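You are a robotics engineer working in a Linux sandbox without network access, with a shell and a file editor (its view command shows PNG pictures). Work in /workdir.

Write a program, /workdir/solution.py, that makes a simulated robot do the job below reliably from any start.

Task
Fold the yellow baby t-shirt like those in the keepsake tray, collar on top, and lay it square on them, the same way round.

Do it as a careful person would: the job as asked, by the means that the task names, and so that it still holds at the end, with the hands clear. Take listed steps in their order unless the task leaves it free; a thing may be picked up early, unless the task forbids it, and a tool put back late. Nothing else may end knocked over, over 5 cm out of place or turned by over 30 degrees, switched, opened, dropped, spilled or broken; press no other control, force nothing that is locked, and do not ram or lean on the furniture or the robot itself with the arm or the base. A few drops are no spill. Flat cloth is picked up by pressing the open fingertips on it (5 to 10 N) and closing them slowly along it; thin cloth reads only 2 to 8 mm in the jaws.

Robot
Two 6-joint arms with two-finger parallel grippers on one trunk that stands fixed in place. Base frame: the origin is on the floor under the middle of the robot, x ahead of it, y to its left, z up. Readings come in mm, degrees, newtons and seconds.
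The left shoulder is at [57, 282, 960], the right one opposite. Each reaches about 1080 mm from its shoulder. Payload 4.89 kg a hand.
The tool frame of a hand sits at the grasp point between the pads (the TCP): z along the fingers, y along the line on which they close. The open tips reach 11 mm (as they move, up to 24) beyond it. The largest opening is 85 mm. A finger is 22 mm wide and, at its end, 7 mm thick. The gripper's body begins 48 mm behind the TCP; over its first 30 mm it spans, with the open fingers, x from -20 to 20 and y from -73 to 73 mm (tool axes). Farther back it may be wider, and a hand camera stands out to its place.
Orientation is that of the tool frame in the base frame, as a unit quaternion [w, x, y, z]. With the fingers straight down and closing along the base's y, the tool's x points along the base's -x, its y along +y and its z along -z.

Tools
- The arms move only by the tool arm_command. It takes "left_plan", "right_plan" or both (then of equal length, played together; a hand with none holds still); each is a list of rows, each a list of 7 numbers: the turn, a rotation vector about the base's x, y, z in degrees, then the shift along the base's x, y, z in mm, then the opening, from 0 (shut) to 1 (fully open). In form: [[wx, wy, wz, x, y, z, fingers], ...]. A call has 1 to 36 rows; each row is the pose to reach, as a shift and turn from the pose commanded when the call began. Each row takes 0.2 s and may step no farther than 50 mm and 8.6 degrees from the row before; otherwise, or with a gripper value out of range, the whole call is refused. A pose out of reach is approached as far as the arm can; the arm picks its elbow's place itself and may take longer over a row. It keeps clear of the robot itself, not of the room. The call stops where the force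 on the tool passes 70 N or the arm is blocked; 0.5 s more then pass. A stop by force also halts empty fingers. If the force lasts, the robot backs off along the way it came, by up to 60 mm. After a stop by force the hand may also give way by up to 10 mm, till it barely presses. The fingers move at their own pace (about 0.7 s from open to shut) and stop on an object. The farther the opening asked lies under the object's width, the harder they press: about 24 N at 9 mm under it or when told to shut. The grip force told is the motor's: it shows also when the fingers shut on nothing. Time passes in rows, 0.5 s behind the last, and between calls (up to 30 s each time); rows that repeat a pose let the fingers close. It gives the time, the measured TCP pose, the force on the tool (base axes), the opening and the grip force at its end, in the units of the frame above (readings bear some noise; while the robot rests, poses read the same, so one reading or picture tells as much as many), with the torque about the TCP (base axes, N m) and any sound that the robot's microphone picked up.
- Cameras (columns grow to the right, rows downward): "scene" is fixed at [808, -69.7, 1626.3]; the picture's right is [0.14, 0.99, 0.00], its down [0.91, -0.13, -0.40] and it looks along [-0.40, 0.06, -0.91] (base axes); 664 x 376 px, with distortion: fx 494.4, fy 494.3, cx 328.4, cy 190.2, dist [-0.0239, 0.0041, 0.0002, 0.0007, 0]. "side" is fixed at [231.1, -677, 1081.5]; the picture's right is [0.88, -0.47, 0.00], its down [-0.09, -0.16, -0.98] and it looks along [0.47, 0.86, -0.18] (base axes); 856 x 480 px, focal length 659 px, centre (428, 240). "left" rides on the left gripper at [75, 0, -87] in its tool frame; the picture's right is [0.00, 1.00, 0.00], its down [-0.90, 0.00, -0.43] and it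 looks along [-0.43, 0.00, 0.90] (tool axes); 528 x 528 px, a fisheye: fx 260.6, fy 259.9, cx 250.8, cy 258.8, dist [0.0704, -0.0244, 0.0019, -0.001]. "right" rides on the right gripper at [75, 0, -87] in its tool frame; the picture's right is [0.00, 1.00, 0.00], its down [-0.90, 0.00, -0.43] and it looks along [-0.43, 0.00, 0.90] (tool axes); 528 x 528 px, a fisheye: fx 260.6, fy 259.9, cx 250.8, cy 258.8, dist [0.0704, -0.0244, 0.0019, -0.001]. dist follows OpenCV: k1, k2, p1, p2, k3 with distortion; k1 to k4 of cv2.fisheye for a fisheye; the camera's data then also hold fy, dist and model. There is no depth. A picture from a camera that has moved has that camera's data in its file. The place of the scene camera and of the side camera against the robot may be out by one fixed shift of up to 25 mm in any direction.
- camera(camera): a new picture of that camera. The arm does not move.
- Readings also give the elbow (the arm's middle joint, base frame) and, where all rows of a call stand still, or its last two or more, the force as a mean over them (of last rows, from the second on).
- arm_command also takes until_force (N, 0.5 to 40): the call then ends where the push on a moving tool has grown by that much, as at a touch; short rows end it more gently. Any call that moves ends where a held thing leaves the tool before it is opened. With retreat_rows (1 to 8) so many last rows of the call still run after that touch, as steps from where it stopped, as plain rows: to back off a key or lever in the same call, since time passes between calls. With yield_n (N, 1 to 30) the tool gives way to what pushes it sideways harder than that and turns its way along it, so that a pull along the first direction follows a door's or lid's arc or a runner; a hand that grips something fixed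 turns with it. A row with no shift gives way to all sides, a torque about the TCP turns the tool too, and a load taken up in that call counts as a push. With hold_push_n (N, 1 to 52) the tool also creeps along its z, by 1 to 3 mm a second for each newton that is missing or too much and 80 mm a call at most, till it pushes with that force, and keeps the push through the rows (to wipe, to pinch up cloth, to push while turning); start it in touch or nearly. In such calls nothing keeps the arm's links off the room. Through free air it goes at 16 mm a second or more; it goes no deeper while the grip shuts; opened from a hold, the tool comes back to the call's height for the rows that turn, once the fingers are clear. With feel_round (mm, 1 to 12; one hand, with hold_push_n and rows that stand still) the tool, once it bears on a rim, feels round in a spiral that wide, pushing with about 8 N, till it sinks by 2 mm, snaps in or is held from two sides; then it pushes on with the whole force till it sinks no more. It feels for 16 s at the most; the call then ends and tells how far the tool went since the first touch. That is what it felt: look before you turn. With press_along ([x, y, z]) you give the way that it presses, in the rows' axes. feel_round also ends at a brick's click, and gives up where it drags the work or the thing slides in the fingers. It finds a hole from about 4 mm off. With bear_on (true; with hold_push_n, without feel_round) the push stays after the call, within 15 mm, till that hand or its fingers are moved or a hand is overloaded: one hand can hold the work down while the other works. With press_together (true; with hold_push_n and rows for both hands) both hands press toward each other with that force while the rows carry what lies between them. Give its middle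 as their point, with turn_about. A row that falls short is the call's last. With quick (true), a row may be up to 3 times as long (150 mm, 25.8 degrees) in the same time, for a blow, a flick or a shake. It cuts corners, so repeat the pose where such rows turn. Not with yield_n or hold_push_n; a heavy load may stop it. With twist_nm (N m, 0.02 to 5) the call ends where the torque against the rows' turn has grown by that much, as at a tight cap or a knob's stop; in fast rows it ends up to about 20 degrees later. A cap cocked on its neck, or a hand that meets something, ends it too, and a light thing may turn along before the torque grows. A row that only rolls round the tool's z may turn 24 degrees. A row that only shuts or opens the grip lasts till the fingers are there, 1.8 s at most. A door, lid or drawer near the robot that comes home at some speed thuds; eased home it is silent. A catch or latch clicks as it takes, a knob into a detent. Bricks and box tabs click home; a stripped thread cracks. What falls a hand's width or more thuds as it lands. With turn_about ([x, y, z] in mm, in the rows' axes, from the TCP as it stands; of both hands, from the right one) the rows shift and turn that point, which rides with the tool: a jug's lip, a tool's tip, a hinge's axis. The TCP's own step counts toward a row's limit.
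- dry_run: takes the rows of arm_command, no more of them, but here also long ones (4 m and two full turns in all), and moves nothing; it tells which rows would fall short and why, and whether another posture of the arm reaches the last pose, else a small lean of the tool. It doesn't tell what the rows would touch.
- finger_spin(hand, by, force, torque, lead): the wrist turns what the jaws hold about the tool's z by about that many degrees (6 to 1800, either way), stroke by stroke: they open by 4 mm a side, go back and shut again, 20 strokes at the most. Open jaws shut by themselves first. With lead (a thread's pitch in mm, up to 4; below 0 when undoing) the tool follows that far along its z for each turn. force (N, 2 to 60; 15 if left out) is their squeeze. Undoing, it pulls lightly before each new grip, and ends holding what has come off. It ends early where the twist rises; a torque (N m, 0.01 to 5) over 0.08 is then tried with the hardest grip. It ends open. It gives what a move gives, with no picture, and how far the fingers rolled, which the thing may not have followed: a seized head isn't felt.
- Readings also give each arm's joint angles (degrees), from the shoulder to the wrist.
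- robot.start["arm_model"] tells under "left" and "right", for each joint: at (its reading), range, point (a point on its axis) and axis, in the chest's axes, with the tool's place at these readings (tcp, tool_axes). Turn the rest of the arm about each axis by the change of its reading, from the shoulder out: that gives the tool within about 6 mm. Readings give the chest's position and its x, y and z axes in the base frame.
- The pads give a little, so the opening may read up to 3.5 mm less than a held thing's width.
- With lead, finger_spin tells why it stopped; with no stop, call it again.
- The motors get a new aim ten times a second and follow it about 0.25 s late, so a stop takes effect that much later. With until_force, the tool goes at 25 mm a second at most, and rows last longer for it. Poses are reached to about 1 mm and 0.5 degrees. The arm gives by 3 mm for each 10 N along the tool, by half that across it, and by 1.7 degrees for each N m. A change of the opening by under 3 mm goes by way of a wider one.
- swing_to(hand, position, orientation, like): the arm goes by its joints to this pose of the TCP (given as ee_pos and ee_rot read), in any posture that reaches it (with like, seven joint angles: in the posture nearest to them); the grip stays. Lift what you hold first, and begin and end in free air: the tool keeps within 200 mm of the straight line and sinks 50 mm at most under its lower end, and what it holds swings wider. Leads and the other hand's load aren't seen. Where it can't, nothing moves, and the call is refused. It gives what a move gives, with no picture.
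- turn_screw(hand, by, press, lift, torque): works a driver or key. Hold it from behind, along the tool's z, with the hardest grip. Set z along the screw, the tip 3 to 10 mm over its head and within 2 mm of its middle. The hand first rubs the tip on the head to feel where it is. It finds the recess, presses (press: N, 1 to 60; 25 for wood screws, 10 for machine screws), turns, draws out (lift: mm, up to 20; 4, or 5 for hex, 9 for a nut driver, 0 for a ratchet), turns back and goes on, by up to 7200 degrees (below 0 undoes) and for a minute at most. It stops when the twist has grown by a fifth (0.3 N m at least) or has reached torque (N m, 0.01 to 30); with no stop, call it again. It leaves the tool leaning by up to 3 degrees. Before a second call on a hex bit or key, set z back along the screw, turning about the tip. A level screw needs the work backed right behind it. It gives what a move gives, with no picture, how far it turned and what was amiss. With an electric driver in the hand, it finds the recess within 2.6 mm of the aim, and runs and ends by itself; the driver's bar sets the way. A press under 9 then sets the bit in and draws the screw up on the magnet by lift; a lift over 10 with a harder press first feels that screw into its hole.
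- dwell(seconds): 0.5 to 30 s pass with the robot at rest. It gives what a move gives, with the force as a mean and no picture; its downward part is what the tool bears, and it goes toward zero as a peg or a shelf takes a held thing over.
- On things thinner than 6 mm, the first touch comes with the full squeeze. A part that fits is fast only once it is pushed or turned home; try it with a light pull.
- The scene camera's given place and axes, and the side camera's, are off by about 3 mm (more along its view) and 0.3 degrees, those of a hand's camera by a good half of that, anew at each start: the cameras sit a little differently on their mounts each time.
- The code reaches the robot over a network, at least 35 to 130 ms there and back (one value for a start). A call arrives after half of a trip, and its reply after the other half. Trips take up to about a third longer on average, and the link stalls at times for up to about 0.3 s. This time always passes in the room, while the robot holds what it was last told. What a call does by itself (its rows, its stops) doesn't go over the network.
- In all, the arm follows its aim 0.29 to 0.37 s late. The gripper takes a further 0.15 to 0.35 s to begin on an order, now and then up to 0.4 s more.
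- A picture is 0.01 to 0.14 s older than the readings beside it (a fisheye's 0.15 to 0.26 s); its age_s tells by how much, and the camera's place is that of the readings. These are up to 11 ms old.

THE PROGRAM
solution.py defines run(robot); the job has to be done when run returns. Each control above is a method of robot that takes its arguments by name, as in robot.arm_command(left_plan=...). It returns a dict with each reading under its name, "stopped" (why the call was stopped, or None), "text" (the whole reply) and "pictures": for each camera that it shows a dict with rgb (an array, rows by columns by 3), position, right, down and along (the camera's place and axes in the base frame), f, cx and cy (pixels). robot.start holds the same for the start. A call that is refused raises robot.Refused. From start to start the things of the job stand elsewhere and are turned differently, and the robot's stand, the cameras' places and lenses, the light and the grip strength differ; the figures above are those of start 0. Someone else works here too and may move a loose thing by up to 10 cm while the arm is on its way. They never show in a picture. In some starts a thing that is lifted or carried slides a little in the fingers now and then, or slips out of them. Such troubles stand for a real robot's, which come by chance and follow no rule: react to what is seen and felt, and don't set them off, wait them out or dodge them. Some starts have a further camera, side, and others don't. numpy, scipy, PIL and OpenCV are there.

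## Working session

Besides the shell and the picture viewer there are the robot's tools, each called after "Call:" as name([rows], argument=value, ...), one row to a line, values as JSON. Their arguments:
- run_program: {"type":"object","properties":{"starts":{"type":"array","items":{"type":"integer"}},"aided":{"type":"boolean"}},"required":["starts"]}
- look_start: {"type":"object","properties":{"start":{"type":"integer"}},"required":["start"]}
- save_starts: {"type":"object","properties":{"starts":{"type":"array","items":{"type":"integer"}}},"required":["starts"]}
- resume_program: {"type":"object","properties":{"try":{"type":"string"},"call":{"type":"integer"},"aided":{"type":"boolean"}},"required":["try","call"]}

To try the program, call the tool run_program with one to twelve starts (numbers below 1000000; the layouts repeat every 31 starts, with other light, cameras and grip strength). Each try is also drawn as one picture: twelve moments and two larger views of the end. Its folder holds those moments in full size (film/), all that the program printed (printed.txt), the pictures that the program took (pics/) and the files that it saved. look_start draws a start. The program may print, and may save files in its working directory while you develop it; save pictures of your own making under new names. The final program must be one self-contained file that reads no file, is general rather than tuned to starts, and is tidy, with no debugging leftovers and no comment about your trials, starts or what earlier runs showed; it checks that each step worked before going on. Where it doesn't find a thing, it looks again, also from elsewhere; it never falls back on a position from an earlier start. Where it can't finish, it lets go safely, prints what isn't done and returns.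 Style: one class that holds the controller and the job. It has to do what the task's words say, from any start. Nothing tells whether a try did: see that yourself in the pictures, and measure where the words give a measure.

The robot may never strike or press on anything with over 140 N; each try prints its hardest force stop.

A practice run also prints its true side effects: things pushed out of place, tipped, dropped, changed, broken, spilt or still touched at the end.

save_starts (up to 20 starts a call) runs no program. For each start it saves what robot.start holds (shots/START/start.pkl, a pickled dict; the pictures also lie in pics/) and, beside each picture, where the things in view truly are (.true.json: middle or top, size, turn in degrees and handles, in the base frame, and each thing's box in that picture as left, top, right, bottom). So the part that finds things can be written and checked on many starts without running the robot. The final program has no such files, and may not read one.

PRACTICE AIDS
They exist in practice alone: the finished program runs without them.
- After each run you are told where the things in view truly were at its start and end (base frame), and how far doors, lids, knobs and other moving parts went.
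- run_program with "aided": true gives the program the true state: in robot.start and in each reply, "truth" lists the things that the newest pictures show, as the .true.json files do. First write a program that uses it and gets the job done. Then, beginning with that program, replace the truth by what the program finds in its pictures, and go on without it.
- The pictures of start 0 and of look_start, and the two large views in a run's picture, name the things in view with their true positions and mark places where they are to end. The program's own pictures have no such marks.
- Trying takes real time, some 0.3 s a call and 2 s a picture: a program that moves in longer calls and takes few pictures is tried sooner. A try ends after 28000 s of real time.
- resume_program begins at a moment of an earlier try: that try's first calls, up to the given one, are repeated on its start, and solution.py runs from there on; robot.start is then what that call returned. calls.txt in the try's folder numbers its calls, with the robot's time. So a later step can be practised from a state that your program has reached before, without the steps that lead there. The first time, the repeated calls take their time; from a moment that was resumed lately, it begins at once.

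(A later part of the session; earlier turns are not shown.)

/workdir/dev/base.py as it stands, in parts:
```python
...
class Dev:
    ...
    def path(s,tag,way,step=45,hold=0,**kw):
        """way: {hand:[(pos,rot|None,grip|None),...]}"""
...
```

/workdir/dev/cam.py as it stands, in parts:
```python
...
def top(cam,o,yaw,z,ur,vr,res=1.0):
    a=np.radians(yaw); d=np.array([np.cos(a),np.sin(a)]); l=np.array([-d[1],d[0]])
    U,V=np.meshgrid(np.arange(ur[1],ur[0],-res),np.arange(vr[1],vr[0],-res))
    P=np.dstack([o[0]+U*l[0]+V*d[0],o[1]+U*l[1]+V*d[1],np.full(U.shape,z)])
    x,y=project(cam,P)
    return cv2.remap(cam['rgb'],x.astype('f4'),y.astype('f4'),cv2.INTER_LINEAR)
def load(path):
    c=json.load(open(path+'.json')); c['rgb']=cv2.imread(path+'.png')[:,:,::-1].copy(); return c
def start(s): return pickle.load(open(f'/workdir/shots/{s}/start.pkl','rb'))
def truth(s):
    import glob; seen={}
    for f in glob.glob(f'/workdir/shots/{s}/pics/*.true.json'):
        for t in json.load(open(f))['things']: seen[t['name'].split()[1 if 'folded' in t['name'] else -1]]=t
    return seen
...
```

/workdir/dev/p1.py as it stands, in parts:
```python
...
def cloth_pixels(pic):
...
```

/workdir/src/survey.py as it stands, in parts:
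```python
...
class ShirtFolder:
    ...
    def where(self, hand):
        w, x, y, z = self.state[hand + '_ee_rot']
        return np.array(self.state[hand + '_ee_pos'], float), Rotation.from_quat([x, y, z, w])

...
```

View /workdir/pics/a.png

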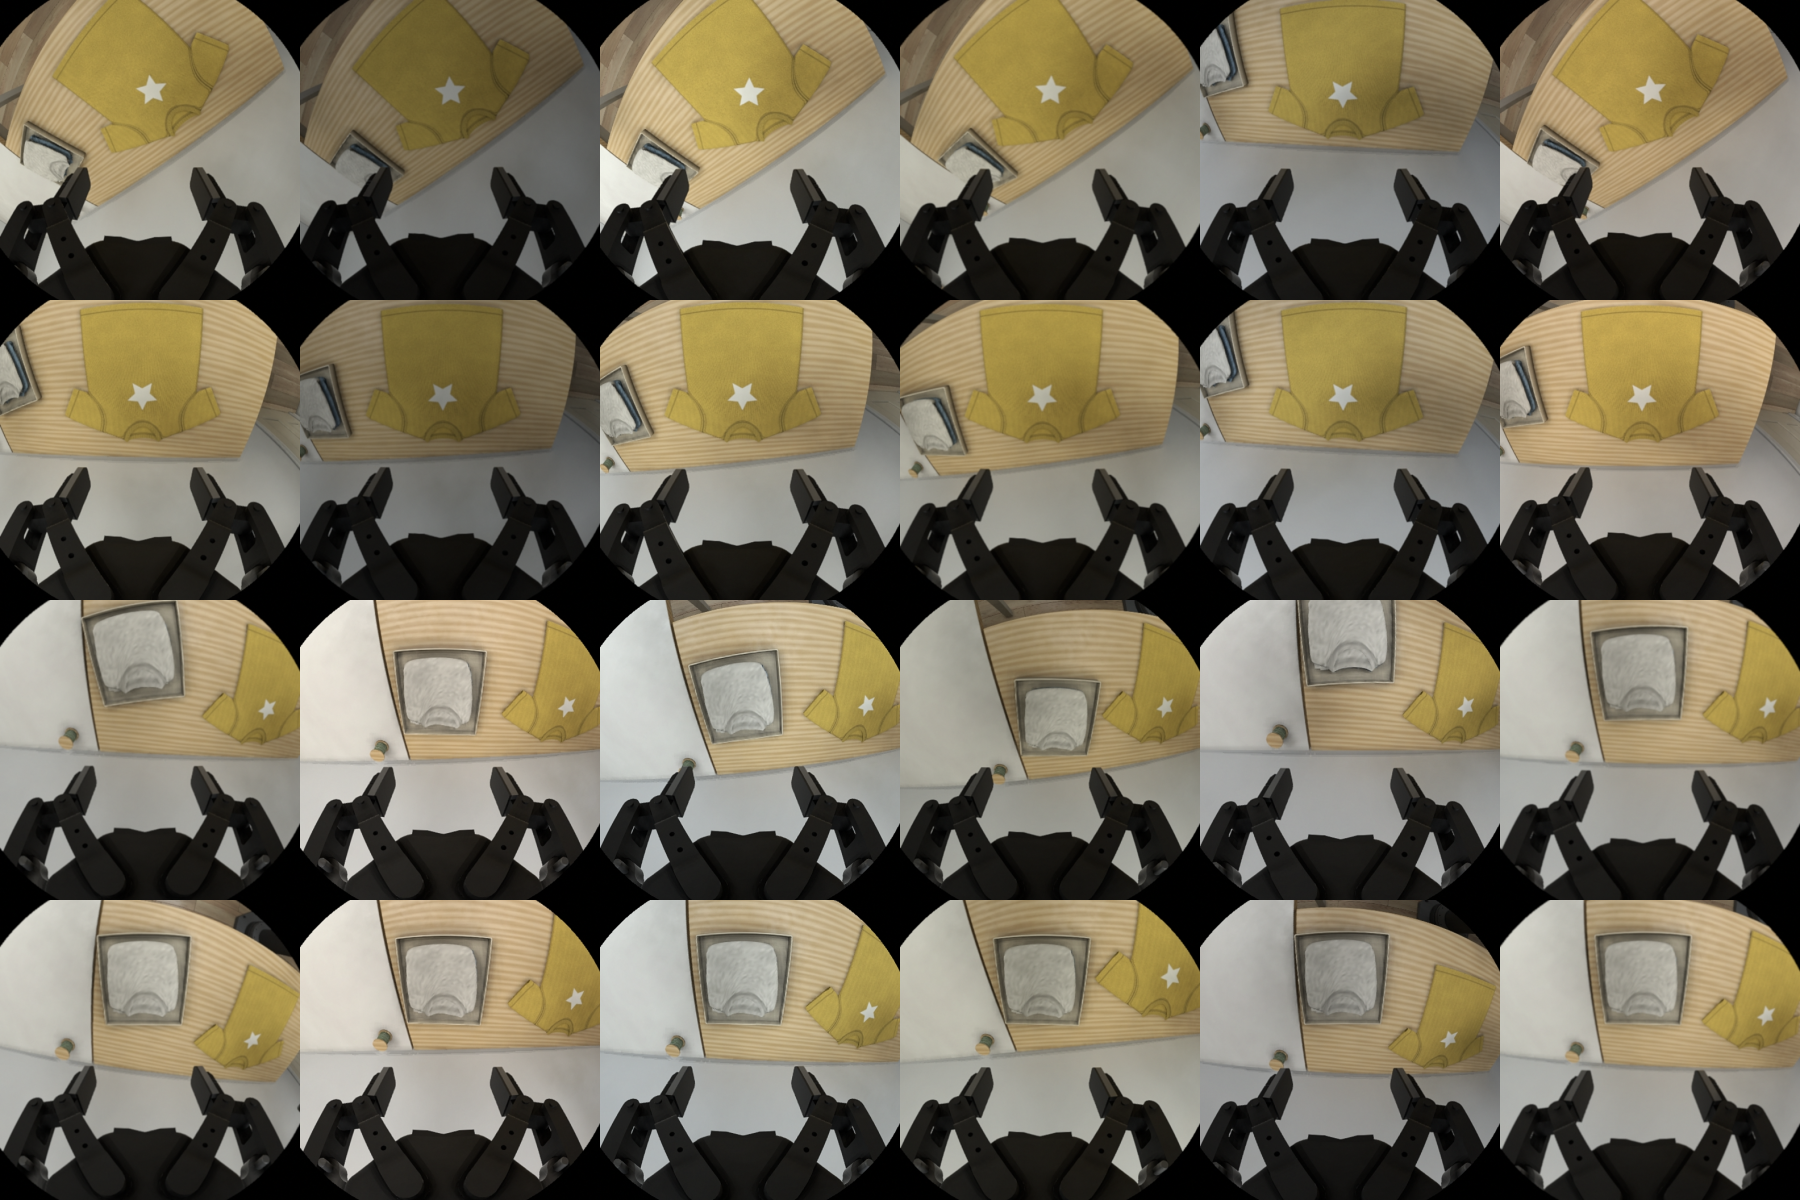

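```bash
cd /workdir/dev; cat > sv.py <<'E'
import glob,json,numpy as np,cv2
from cam import *
DS=sorted(glob.glob('/workdir/runs/01[234]_*'),key=lambda d:int(d.split('start')[1]))
def tru(d):
    T=json.load(open(d+'/truth.json')); sh=T['yellow baby t-shirt']; oc=np.array(sh['own_corners'])[:,:2]; hem=(oc[0]+oc[1])/2; dd=np.array(sh['neck'][:2])-hem
    t=T['cream keepsake tray']; c=T['folded cream baby top']
    return np.array([*hem,np.degrees(np.arctan2(dd[1],dd[0]))]),np.array([*t['centre'][:2],t['yaw']+90]),np.array([*c['centre'][:2],c['yaw']+90])
E
cat > c1.py <<'E'
from sv import *
def ch(p,F,z,ur,vr):
    im=top(p,F[:2],F[2],z,ur,vr).reshape(-1,3).astype(float); im=im[im.max(1)>20]
    if len(im)<10: return '   --    '
    m=im.mean(0)+4
    return f'{np.log(m[1]/m[2]):.2f}/{np.log(m[0]/m[1]):.2f}/{m[1]:3.0f}'
for d in DS[::2]:
    F,T,C=tru(d); o=[d.split('start')[1]]
    for n in('a_left','b_left','d_left'): o.append(ch(load(f'{d}/{n}'),F,745,(20,100),(200,260)))
    o.append('|'); p=load(d+'/b_left'); o+= [ch(p,F,740,(150,200),(50,150))]
    o.append('|R'); p=load(d+'/c_right')
    o+=[ch(p,F,745,(-120,-60),(150,250)),ch(p,T,740,(115,140),(-80,80)),ch(p,T,784,(-50,50),(-50,20)),ch(p,T,745,(86,94),(-50,50)),ch(p,T,740,(-260,-200),(-50,50))]
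    print(*o)
ims=[]
for d in DS[:12]:
    F,T,C=tru(d); ims.append(top(load(d+'/c_right'),T[:2],T[2],765,(-150,150),(-150,150),0.75))
cv2.imwrite('../pics/a.png',np.vstack([np.hstack(ims[i:i+4]) for i in(0,4,8)])[:,:,::-1])
E
python3 c1.py
```

```text
0 0.68/0.14/134 0.69/0.15/131 0.68/0.14/152 | 0.29/0.12/167 |R 0.68/0.14/146 0.25/0.12/171 0.07/0.01/179 0.12/0.04/116 0.05/0.01/196
2 0.66/0.14/142 0.66/0.14/130 0.66/0.13/143 | 0.28/0.11/164 |R 0.65/0.12/157 0.24/0.10/172 0.04/-0.01/177 0.10/0.02/119 0.02/-0.01/206
4 0.67/0.17/133 0.65/0.17/136 0.64/0.16/145 | 0.28/0.15/169 |R 0.68/0.16/123 0.26/0.14/145 0.06/0.03/154 0.12/0.06/ 91 0.04/0.02/170
6 0.71/0.21/126 0.70/0.21/110 0.69/0.20/118 | 0.33/0.18/138 |R 0.71/0.18/138 0.30/0.16/143 0.10/0.05/153 0.15/0.08/108 0.07/0.05/179
8 0.61/0.13/109 0.60/0.13/117 0.60/0.12/129 | 0.23/0.11/144 |R 0.65/0.14/135 0.23/0.11/151 0.05/0.01/150 0.10/0.04/ 98 0.03/0.01/174
10 0.70/0.20/129 0.71/0.21/109 0.69/0.19/141 | 0.33/0.17/136 |R 0.76/0.21/127 0.32/0.19/144 0.12/0.08/150 0.18/0.12/ 94 0.10/0.08/160
43 0.71/0.25/110 0.71/0.25/102 0.70/0.24/121 | 0.33/0.22/128 |R 0.71/0.19/132 0.29/0.16/151 0.09/0.06/161 0.15/0.09/108 0.07/0.06/183
45 0.67/0.17/128 0.68/0.18/131 0.66/0.16/146 | 0.28/0.15/176 |R 0.68/0.14/152 0.26/0.12/167 0.07/0.02/166 0.13/0.05/114 0.05/0.01/196
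47 0.58/0.13/129 0.60/0.14/108 0.58/0.12/127 | 0.22/0.11/142 |R 0.63/0.15/141 0.22/0.13/162 0.03/0.02/163 0.09/0.05/ 99 0.01/0.01/188
49 0.65/0.18/126 0.67/0.18/109 0.66/0.17/119 | 0.29/0.15/141 |R 0.69/0.17/125 0.26/0.14/145 0.07/0.03/151 0.12/0.06/ 93 0.04/0.03/161
51 0.62/0.17/112 0.63/0.18/100 0.61/0.16/123 | 0.23/0.14/129 |R 0.60/0.10/184 0.19/0.09/193 0.01/-0.02/178 0.05/0.01/131 -0.01/-0.03/213
53 0.69/0.14/144 0.71/0.14/131 0.68/0.13/154 | 0.29/0.12/171 |R 0.71/0.16/172 0.27/0.13/191 0.10/0.03/185 0.16/0.05/148 0.08/0.03/198
86 0.65/0.12/117 0.65/0.13/112 0.64/0.11/122 | 0.28/0.10/139 |R 0.66/0.08/126 0.24/0.06/140 0.05/-0.05/139 0.10/-0.02/ 83 0.02/-0.06/164
88 0.62/0.13/166 0.63/0.13/152 0.61/0.13/167 | 0.24/0.12/188 |R 0.63/0.13/157 0.21/0.12/171 0.03/0.01/178 0.08/0.03/119 0.00/0.00/207
90 0.65/0.16/122 0.65/0.16/123 0.64/0.15/137 | 0.27/0.13/157 |R 0.68/0.18/208 0.27/0.11/229 0.08/0.04/238 0.13/0.08/161 0.03/0.00/259
92 0.65/0.16/133 0.66/0.17/119 0.64/0.16/154 | 0.27/0.15/147 |R 0.73/0.20/145 0.29/0.18/159 0.11/0.08/165 0.17/0.11/116 0.08/0.07/188
```

View /workdir/pics/a.png

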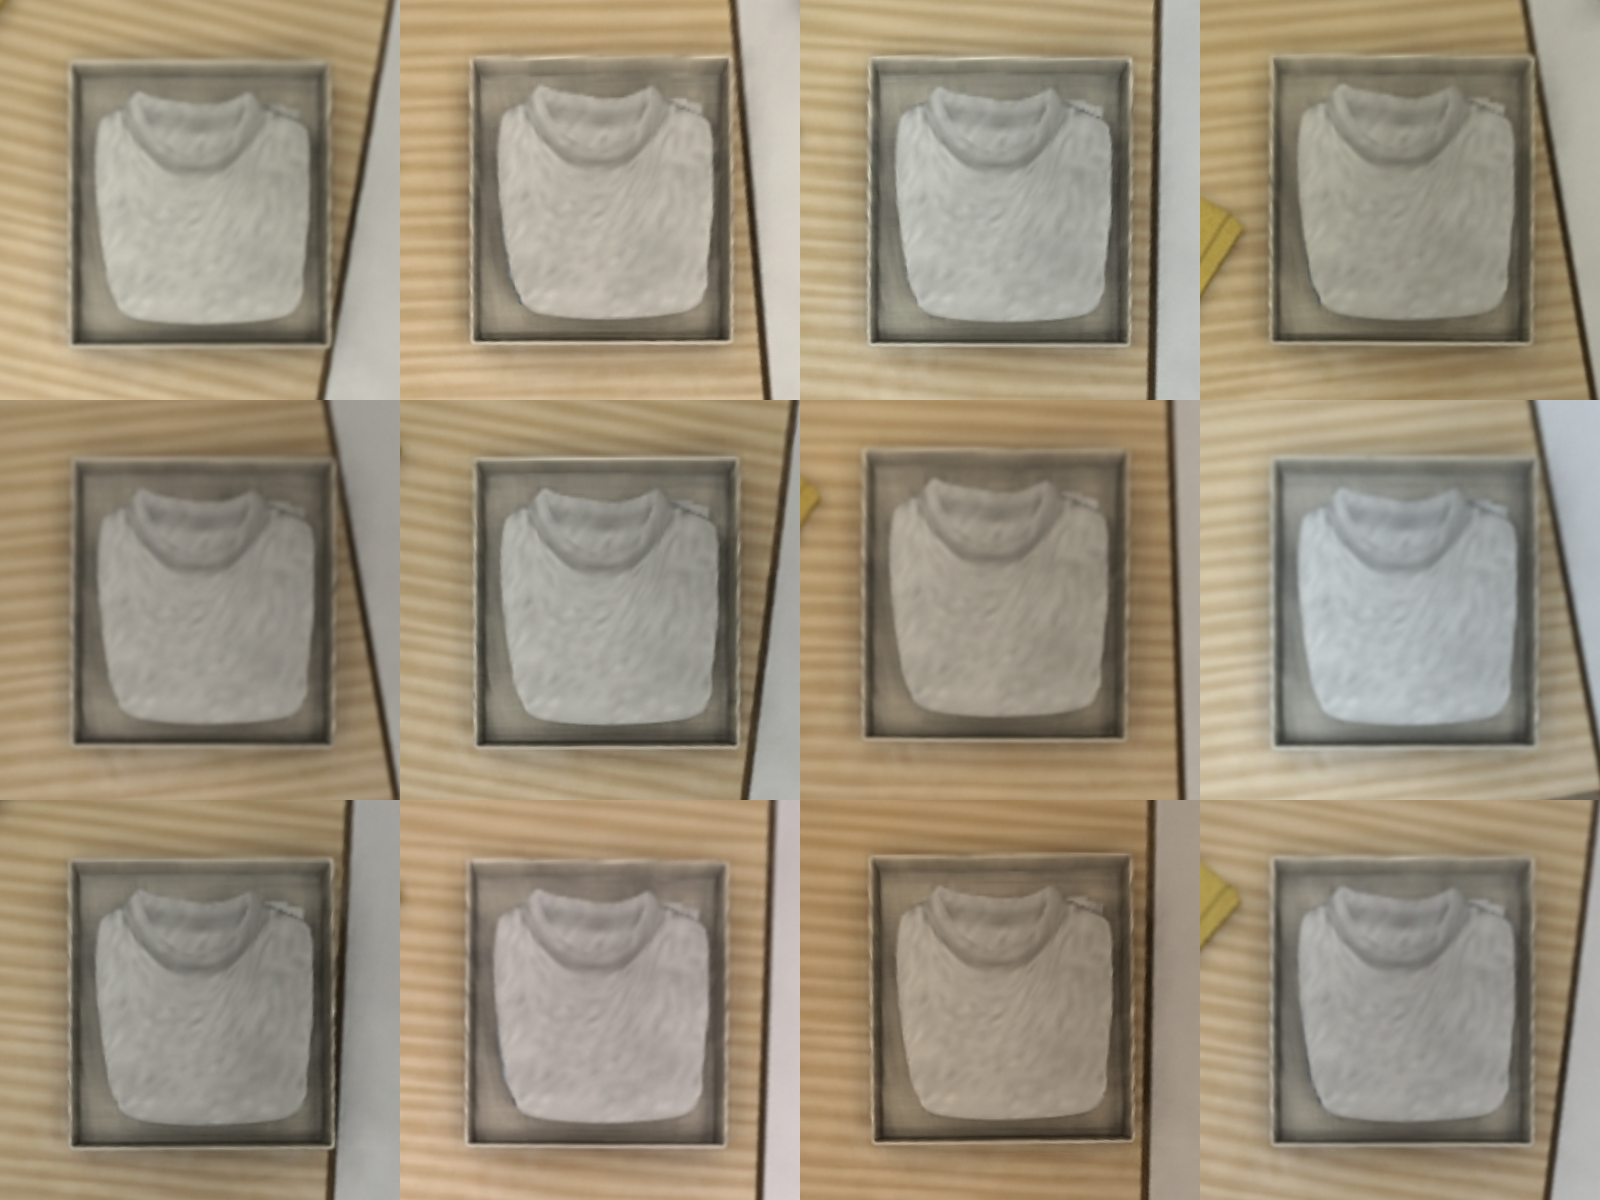

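```bash
cd /workdir/dev; cat > c2.py <<'E'
from sv import *
from p1 import cloth_pixels
acc=0
for d in DS:
    F,T,C=tru(d); p=load(d+'/b_left'); m=cloth_pixels(p)[0]; q=dict(p,rgb=m.astype('f4'))
    acc=acc+top(q,F[:2],F[2],745,(-230,230),(-30,380))
acc/=len(DS); m=(acc>.5).astype('u1'); c=max(cv2.findContours(m,cv2.RETR_EXTERNAL,cv2.CHAIN_APPROX_NONE)[0],key=len)
print([(230-int(x),380-int(y)) for x,y in cv2.approxPolyDP(c,2,True)[:,0]])
cv2.imwrite('../pics/a.png',(acc*255).astype('u1'))
E
python3 c2.py
```

```text
[(211, 262), (212, 255), (171, 190), (163, 190), (139, 201), (135, 201), (132, 196), (132, 7), (129, 1), (-133, 2), (-134, 199), (-139, 202), (-167, 190), (-173, 191), (-213, 254), (-213, 260), (-206, 268), (-131, 309), (-59, 340), (-47, 350), (-28, 341), (-9, 338), (22, 340), (46, 350), (61, 338), (162, 293), (199, 272)]
```

```bash
cd /workdir; cat > src/main.py <<'E'
"""Fold the yellow baby t-shirt and lay it on the folded tops in the keepsake tray.

Both hands turn the shirt's two sides under, lift the strip by its middle so that it hangs folded in
half, and lay it on the stack with the collar on top. The left arm cannot reach the tray where it
stands, so the tray is drawn nearer for that step and pushed back afterwards.

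A frame is (x, y, heading in degrees). In it u runs to the left and v along the heading, which is the
way the collar points. Heights count from the table top. Lengths are in mm.
"""
import cv2
import numpy as np
from scipy.spatial.transform import Rotation


class ShirtFolder:
    SIDE = {'left': 1, 'right': -1}
    CELL = 2.0                      # size of a pixel in the top views
    HALF_OUTLINE = [(133, -174), (134, 25), (171, 14), (213, 85), (60, 164), (47, 175), (20, 164)]
    TRAY = (99, 109)                # half width and half length of the tray
    RIM, STACK = 25, 44             # heights of the tray's rim and of the stack in it

    def __init__(self, robot):
        self.robot = robot
        self.state = robot.start
        self.grip = {hand: min(1.0, robot.start[hand + '_opening'] / 85) for hand in self.SIDE}
        self.base = {hand: np.add(robot.start['arm_model'][hand]['point'][0], robot.start['chest position'])
                     for hand in self.SIDE}
        self.yellow = {}            # the shirt's tint in each camera
        self.table = 0.0            # z of the table top
        self.wall = None            # frame on the table's back edge, heading into the wall

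    # ---- geometry ----

    @staticmethod
    def axes(frame):
        angle = np.radians(frame[2])
        return np.array([-np.sin(angle), np.cos(angle)]), np.array([np.cos(angle), np.sin(angle)])

    def shifted(self, frame, u, v, turn=0.0):
        left, ahead = self.axes(frame)
        return np.array([*(frame[:2] + u * left + v * ahead), frame[2] + turn])

    def local(self, frame, place):
        """(u, v) of a place in a frame."""
        return np.array(self.axes(frame)) @ (place[:2] - frame[:2])

    def pose(self, frame, u, v, height, spin=0, lean_u=0, lean_v=0):
        """Pose of a downward tool. It closes along u unless spun; a lean moves the wrist that way."""
        left, ahead = self.axes(frame)
        lean = Rotation.from_rotvec([*(lean_v * left - lean_u * ahead), 0], degrees=True)
        upright = Rotation.from_euler('yz', [180, frame[2] + spin], degrees=True)
        return np.array([*self.shifted(frame, u, v)[:2], self.table + height]), lean * upright

    def slack(self, hand, pose):
        """How much farther the arm could stretch with its tool in this pose."""
        axis = pose[1].apply([0, 0, 1])
        wrist = pose[0] - 242 * axis - self.base[hand]
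        heading = np.arctan2(wrist[1], wrist[0]) + self.SIDE[hand] * np.arcsin(min(1, 134 / np.hypot(*wrist[:2])))
        ahead = np.array([np.cos(heading), np.sin(heading), 0])
        link = np.array([-axis[2], axis @ ahead])
        return 817 - np.linalg.norm([wrist @ ahead, wrist[2]] - 100 * link / np.linalg.norm(link))

    # ---- pictures ----

    def prepare(self, name, pic):
        """Add layers: tint (1 on the shirt, 0 on wood, -0.5 on white), log brightness, and where both are known."""
        rgb = cv2.GaussianBlur(pic['rgb'].astype('f4'), (0, 0), 0.7) + 4
        lit = cv2.erode((rgb.max(2) > 42).astype('u1'), np.ones((3, 3)))
        tint = np.log(rgb[..., 1] / rgb[..., 2])
        core = cv2.erode(lit * (tint > 0.48).astype('u1'), np.ones((7, 7))) > 0
        if core.sum() > 1000:
            self.yellow[name] = float(np.median(tint[core]))
        layers = [1 + (tint - self.yellow.get(name, 0.67)) / 0.4, np.log(rgb[..., 1]), np.ones_like(tint)]
        return dict(pic, layers=np.dstack(layers) * lit[..., None])

    def picture(self, name):
        return self.prepare(name, self.robot.camera(camera=name)['pictures'][name])

    @staticmethod
    def warp(pic, points):
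        """A picture's layers at the places where it shows these points."""
        x, y, z = np.moveaxis((points - pic['position']) @ np.array([pic['right'], pic['down'], pic['along']]).T, -1, 0)
        k = list(pic.get('dist', [])) + [0] * 4
        if pic.get('model') == 'fisheye':
            off = np.hypot(x, y) + 1e-9
            t = np.arctan2(off, z)
            gain = t * np.polyval([k[3], k[2], k[1], k[0], 1], t * t) / off
            seen = t < 1.35
        else:
            depth = np.maximum(z, 1)
            r2 = (x * x + y * y) / depth ** 2
            gain = np.polyval([k[1], k[0], 1], r2) / depth
            seen = (z > 1) & (r2 < 1.5)
        columns = np.where(seen, pic['f'] * gain * x + pic['cx'], -9).astype('f4')
        rows = np.where(seen, pic.get('fy', pic['f']) * gain * y + pic['cy'], -9).astype('f4')
        return cv2.remap(pic['layers'], columns, rows, cv2.INTER_LINEAR)

    def grid(self, half, cell=CELL):
        """u and v of the pixels of a square top view."""
        steps = cell * np.arange(int(half / cell), -int(half / cell) - 1, -1)
        return np.meshgrid(steps, steps)

    def top_view(self, pics, frame, height, half, cell=CELL):
        """Tint, brightness and known area of a level plane; the steepest view counts most."""
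        (u, v), (left, ahead) = self.grid(half, cell), self.axes(frame)
        points = np.dstack([frame[:2] + u[..., None] * left + v[..., None] * ahead, np.full(u.shape, self.table + height)])
        total = 0
        for pic in pics:
            rays = (points - pic['position']) ** 2
            total = total + self.warp(pic, points) * (rays[..., 2:] / rays.sum(2, keepdims=True)) ** 3
        known = total[..., 2] > 0.008
        tint, light = (total[..., i] / np.maximum(total[..., 2], 0.008) * known for i in (0, 1))
        return tint.astype('f4'), light.astype('f4'), known

    def cloth_view(self, pics, frame, height, half):
        """1 where the shirt is seen, -1 where bare wood is seen, 0 elsewhere."""
        tint, _, known = self.top_view(pics, frame, height, half)
        return np.clip(4 * tint - 2, -1, 1) * (known & (tint > -0.25))

    def register(self, view, frame, pattern, turns):
        """The frame in which a pattern agrees best with a top view, and the share of it that agrees."""
        size, best = len(pattern), (-np.inf, frame)
        for turn in turns:
            matrix = cv2.getRotationMatrix2D(((size - 1) / 2,) * 2, float(turn), 1)
            turned = cv2.warpAffine(pattern.astype('f4'), matrix, (size, size))
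            _, score, _, corner = cv2.minMaxLoc(cv2.matchTemplate(view.astype('f4'), turned, cv2.TM_CCORR))
            if score > best[0]:
                best = score, self.shifted(frame, *self.CELL * ((len(view) - size) / 2 - np.array(corner)), turn)
        return best[1], best[0] / np.abs(pattern).sum()

    def bordered(self, mask):
        """Pattern of a shape: 1 on it and -1 in a band around it."""
        return 2.0 * mask - (cv2.distanceTransform((~mask).astype('u1'), cv2.DIST_L2, 3) < 25 / self.CELL)

    def flat_shape(self):
        mask = np.zeros(self.grid(260)[0].shape, 'u1')
        outline = np.array(self.HALF_OUTLINE + [(-u, v) for u, v in self.HALF_OUTLINE[::-1]])
        return cv2.fillPoly(mask, [np.round(16 * (260 - outline) / self.CELL).astype('i4')], 1, shift=4) > 0

    # ---- finding things ----

    def stereo_height(self, pics, frame, heights, half, cell):
        """The height at which the pictures agree best on the shirt's outline, and how well they do."""
        scores = []
        for height in heights:
            views = [self.top_view([pic], frame, height, half, cell) for pic in pics]
            both = either = 0
            for i, (tint, _, known) in enumerate(views):
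                for other, _, other_known in views[:i]:
                    pair = np.clip(2 * np.array([tint, other])[:, known & other_known] - 0.5, 0, 1)
                    both, either = both + pair.min(0).sum(), either + pair.max(0).sum()
            scores.append(both / (either + 2000 / cell ** 2))
        return heights[int(np.argmax(scores))], max(scores)

    def fit_shirt(self, pics, frame, pattern, turns):
        frame, _ = self.register(self.cloth_view(pics, frame, 5, 420), frame, pattern, turns)
        return self.register(self.cloth_view(pics, frame, 5, 280), frame, pattern, np.arange(-4, 4.1, 0.5))

    def fit_wall(self, pics, shirt):
        frame = self.shifted(shirt, 0, 290)
        tint, _, known = self.top_view(pics, frame, 0, 420)
        u, v = self.grid(260)
        view = np.clip(8 * tint + 2, -1, 1) * known
        return self.register(view, frame, -np.sign(v) * (abs(v) < 30) * (abs(u) < 250), np.arange(-30, 30.1, 1))

    def fit_tray(self, pics, frame, reach):
        """The tray's frame if it stands within reach of this frame, else None."""
        u, v = self.grid(180)
        outside = np.maximum(abs(u) - self.TRAY[0], abs(v) - self.TRAY[1])
        tint, _, known = self.top_view(pics, frame, self.RIM, 180 + reach)
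        pale = np.clip(-12 * cv2.GaussianBlur(tint, (0, 0), 2) - 2, -1, 1) * (known & (tint < 0.5))
        box = (outside < 0) - 2.0 * ((outside > 0) & (outside < 25))
        frame, _ = self.register(pale, frame, box, np.arange(-40, 41, 4))
        tint, light, known = self.top_view(pics, frame, self.RIM, 204)
        weight = (known & (tint < 0.5)).astype('f4')
        around = cv2.GaussianBlur(light * weight, (0, 0), 3) / (cv2.GaussianBlur(weight, (0, 0), 3) + 1e-6)
        rim = 2.0 * (abs(outside + 1) < 2) - (abs(outside + 7) < 4)
        return self.register(np.clip(10 * (light - around), -1, 1) * weight, frame, rim, np.arange(-6, 6.1, 0.5))
E
cd dev; cat > t1.py <<'E'
import sys,time; sys.path.insert(0,'/workdir/src')
from sv import *
from main import ShirtFolder
class R: start=start(0)
for d in DS:
    F,T,C=tru(d); S=ShirtFolder(R); n=int(d.split('start')[1]); F=S.shifted(F,0,175)
    P={k:S.prepare(k[2:],load(f'{d}/{k}')) for k in('a_left','a_right','b_left','b_right','c_right','d_left','d_right')}
    t0=time.time(); S.table=735
    dz,q=S.stereo_height([P['a_left'],P['a_right']],F*[1,1,0],np.arange(-24,25,2),300,4); 
    dz2,q2=S.stereo_height([P['b_left'],P['b_right']],F*[1,1,0],np.arange(-24,25,2),300,4); S.table=740
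    pat=S.bordered(S.flat_shape())
    f,s=S.fit_shirt([P['a_left'],P['a_right']],F*[1,1,0],pat,range(-180,180,6))
    f2,s2=S.fit_shirt([P['b_left'],P['b_right']],F,pat,[0])
    f3,s3=S.fit_shirt([P['d_left'],P['d_right']],F,pat,range(-12,13,4))
    w,sw=S.fit_wall([P['b_left'],P['b_right']],f2)
    g=np.array([*S.shifted(f2,-380,0)[:2],w[2]])
    t,st=S.fit_tray([P['b_left'],P['b_right']],g,250); t2,st2=S.fit_tray([P['c_right']],t,120)
    e=lambda A,b:'%4.0f%4.0f%5.1f'%(*S.local(A,b),b[2]-A[2])
    print('%2d z%d %d %.2f'%(n,735+dz,735+dz2,q2),'|',e(F,f),'%.2f'%s,e(F,f2),'%.2f'%s2,e(F,f3),'%.2f'%s3,'| wall %3.0f %3.0f %.2f'%(w[2],-S.local(w,F)[1],sw),'|',e(T,t),'%.2f'%st,e(T,t2),'%.2f'%st2,'tw%.0f'%-S.local(w,T)[1],'%.1fs'%(time.time()-t0))
E
python3 t1.py
```

```text
 0 z741 743 0.94 |    0   0 -0.2 0.91   -4  -0  0.0 0.91    4  -0 -1.0 0.74 | wall  46 237 0.98 |    0   3  0.2 0.67    0  -3  0.2 0.77 tw296 1.2s
 1 z741 739 0.96 |   -2  -1  0.0 0.91   -2  -0  0.0 0.92    6  -2  0.0 0.76 | wall  45 229 0.98 |   -2  -2  1.0 0.76   -0   0  1.0 0.78 tw220 1.1s
 2 z747 747 0.95 |   -3  -2 -0.4 0.89   -2  -2  0.0 0.90    6  -2  0.0 0.75 | wall  45 251 0.98 |    1  -1 -0.1 0.77    1  -1 -0.1 0.93 tw255 1.1s
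 3 z739 739 0.96 |    2   1  0.0 0.89    0   0  0.0 0.91    4  -0  0.0 0.76 | wall  45 258 0.98 |   -2  -2 -0.0 0.69    0  -0 -0.0 0.89 tw217 1.1s
 4 z739 739 0.96 |   -1   2 -0.4 0.92    0   2  0.0 0.92    4   2  0.0 0.76 | wall  45 233 0.99 |    0   2 -0.1 0.47   -2  -2 -0.1 0.93 tw301 1.1s
 5 z737 737 0.96 |    1   1  0.3 0.90    0   2  0.0 0.92    0   0  0.0 0.75 | wall  45 278 0.98 |   -3  -1  0.2 0.86   -3  -3  0.2 0.93 tw292 1.2s
 6 z751 749 0.94 |   -3   3  0.0 0.90   -0   4  0.0 0.92    4   2 -0.5 0.78 | wall  45 275 0.98 |    4   1 -0.5 0.81    4   3 -0.5 0.90 tw302 1.2s
 7 z745 741 0.94 |   -0   3 -0.3 0.90   -0   4  0.0 0.91    0   0  0.5 0.75 | wall  45 293 0.97 |   -2  -1  0.3 0.89   -2  -3  0.3 0.89 tw311 1.2s
 8 z741 741 0.96 |    0   0 -0.3 0.89    2  -0  0.0 0.90    4  -0  1.0 0.76 | wall   0 208 0.98 |   -1  -0 -0.2 0.59   -1  -4 -0.2 0.93 tw315 1.1s
 9 z741 743 0.97 |   -4   0  0.0 0.91   -2   2  0.0 0.92    6  -0 -1.0 0.74 | wall  45 277 0.98 |    0  -1 -0.5 0.86    2  -3 -0.5 0.82 tw259 1.1s
10 z743 741 0.96 |   -3   2 -0.1 0.90   -4   2  0.0 0.92    4  -0  0.0 0.76 | wall  46 249 0.98 |    1   0 -0.4 0.82   -1   0  0.6 0.88 tw311 1.1s
11 z739 737 0.95 |   -1   3 -0.6 0.90    2   2  0.0 0.91    4   0  0.0 0.75 | wall  45 286 0.97 |   -2  -2  0.1 0.80   -0  -2  0.1 0.91 tw275 1.1s
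43 z741 741 0.96 |   -1   1 -0.3 0.91   -2   4  0.0 0.92    0   0  0.0 0.74 | wall  45 230 0.99 |   -2  -2 -0.7 0.92    0  -4 -0.7 0.90 tw252 1.1s
44 z745 743 0.96 |    3   1  0.2 0.92    0   0  0.0 0.92    2  -2  0.0 0.77 | wall  45 234 0.98 |    1  -3 -0.7 0.58    3  -7 -0.7 0.83 tw279 1.1s
45 z747 747 0.95 |   -2   0 -0.1 0.91   -4  -0  0.0 0.92    0   0  0.0 0.78 | wall  45 274 0.98 |    0  -2 -0.4 0.84    0  -2 -0.4 0.86 tw286 1.1s
46 z739 741 0.96 |   -3   0 -0.1 0.91   -2  -0  0.0 0.92    6  -2  0.0 0.75 | wall  45 251 0.99 |    1  -2  0.6 0.77    1   2  0.6 0.79 tw215 1.1s
47 z739 739 0.96 |    1   1  0.4 0.91   -2   2  0.0 0.92    0   0  0.0 0.77 | wall  46 238 0.98 |   -2  -1  0.1 0.87   -2  -3  0.1 0.89 tw219 1.2s
48 z745 745 0.97 |   -2   2 -0.1 0.91   -0   2  0.0 0.91    2   0  0.0 0.76 | wall   0 261 0.98 |   -0  -2 -0.4 0.90   -0  -4 -0.4 0.93 tw277 1.2s
49 z741 741 0.96 |    1   2 -0.3 0.91    0   0  0.0 0.92    2  -2 -0.5 0.74 | wall  45 265 0.98 |   -1  -1 -1.2 0.87   -1  -5 -1.2 0.93 tw284 1.2s
50 z745 741 0.95 |   -2   0 -0.1 0.90    0   0  0.0 0.91    6  -0  0.0 0.77 | wall   0 264 0.98 |    1  -1  0.1 0.78    1   1  0.1 0.92 tw299 1.1s
51 z745 745 0.96 |    1  -2 -0.0 0.90   -2  -0  0.0 0.92   -0  -2  0.0 0.76 | wall  45 278 0.97 |   -0  -5  0.0 0.80   -0  -5  0.0 0.88 tw293 1.1s
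52 z743 739 0.95 |   -3   2 -0.1 0.90    0   2  0.0 0.92    4  -0  0.0 0.79 | wall  45 265 0.98 |   -3   0  0.1 0.80   -1   0  0.1 0.92 tw289 1.2s
53 z747 745 0.95 |   -0  -0  0.2 0.91   -2   2  0.0 0.92    4  -2  0.0 0.77 | wall  45 286 0.97 |    1   0 -0.2 0.82    5  -4 -0.2 0.90 tw338 1.2s
54 z745 743 0.96 |   -0   3 -0.7 0.90    0   2  0.0 0.91    2   0  0.5 0.76 | wall  45 222 0.98 |    0  -3  0.2 0.87    0  -5  0.2 0.86 tw260 1.2s
86 z739 739 0.96 |   -0   1 -0.1 0.90    0   2  0.0 0.93    2   0  0.0 0.77 | wall  45 271 0.98 |   -1  -1 -0.4 0.71   -1  -1 -0.4 0.92 tw236 1.2s
87 z741 741 0.95 |    0   1  0.2 0.90   -2   2  0.0 0.92    0   0  0.0 0.77 | wall  45 280 0.97 |   -1  -1 -0.2 0.83   -3   1 -0.2 0.87 tw311 1.2s
88 z745 745 0.96 |   -0   3 -0.3 0.91   -0   2  0.0 0.92    4   0  0.0 0.76 | wall  45 263 0.97 |    1  -4 -0.2 0.84    1  -2 -0.2 0.89 tw235 1.2s
89 z741 743 0.94 |    2   4  0.4 0.90    2   2  0.0 0.92    0   0  0.0 0.76 | wall  46 252 0.98 |   -0  -2 -0.4 0.83   -0  -2 -0.4 0.88 tw328 1.1s
90 z743 745 0.95 |   -3   1 -0.2 0.90    0   2  0.0 0.91    4  -0  0.0 0.77 | wall  45 264 0.98 |    1   1 -0.8 0.85    1   1 -0.8 0.93 tw256 1.1s
91 z741 741 0.95 |   -2   0 -0.1 0.91   -2   2  0.0 0.92    4  -2  0.0 0.76 | wall  45 233 0.98 |   -1  -4  0.1 0.91   -1  -4  0.1 0.91 tw259 1.1s
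92 z743 745 0.96 |    0   2 -0.4 0.90    0   2  0.0 0.92    2  -2  0.0 0.75 | wall  45 267 0.98 |    2  -3 -0.1 0.88    2  -3 -0.1 0.95 tw333 1.1s
```

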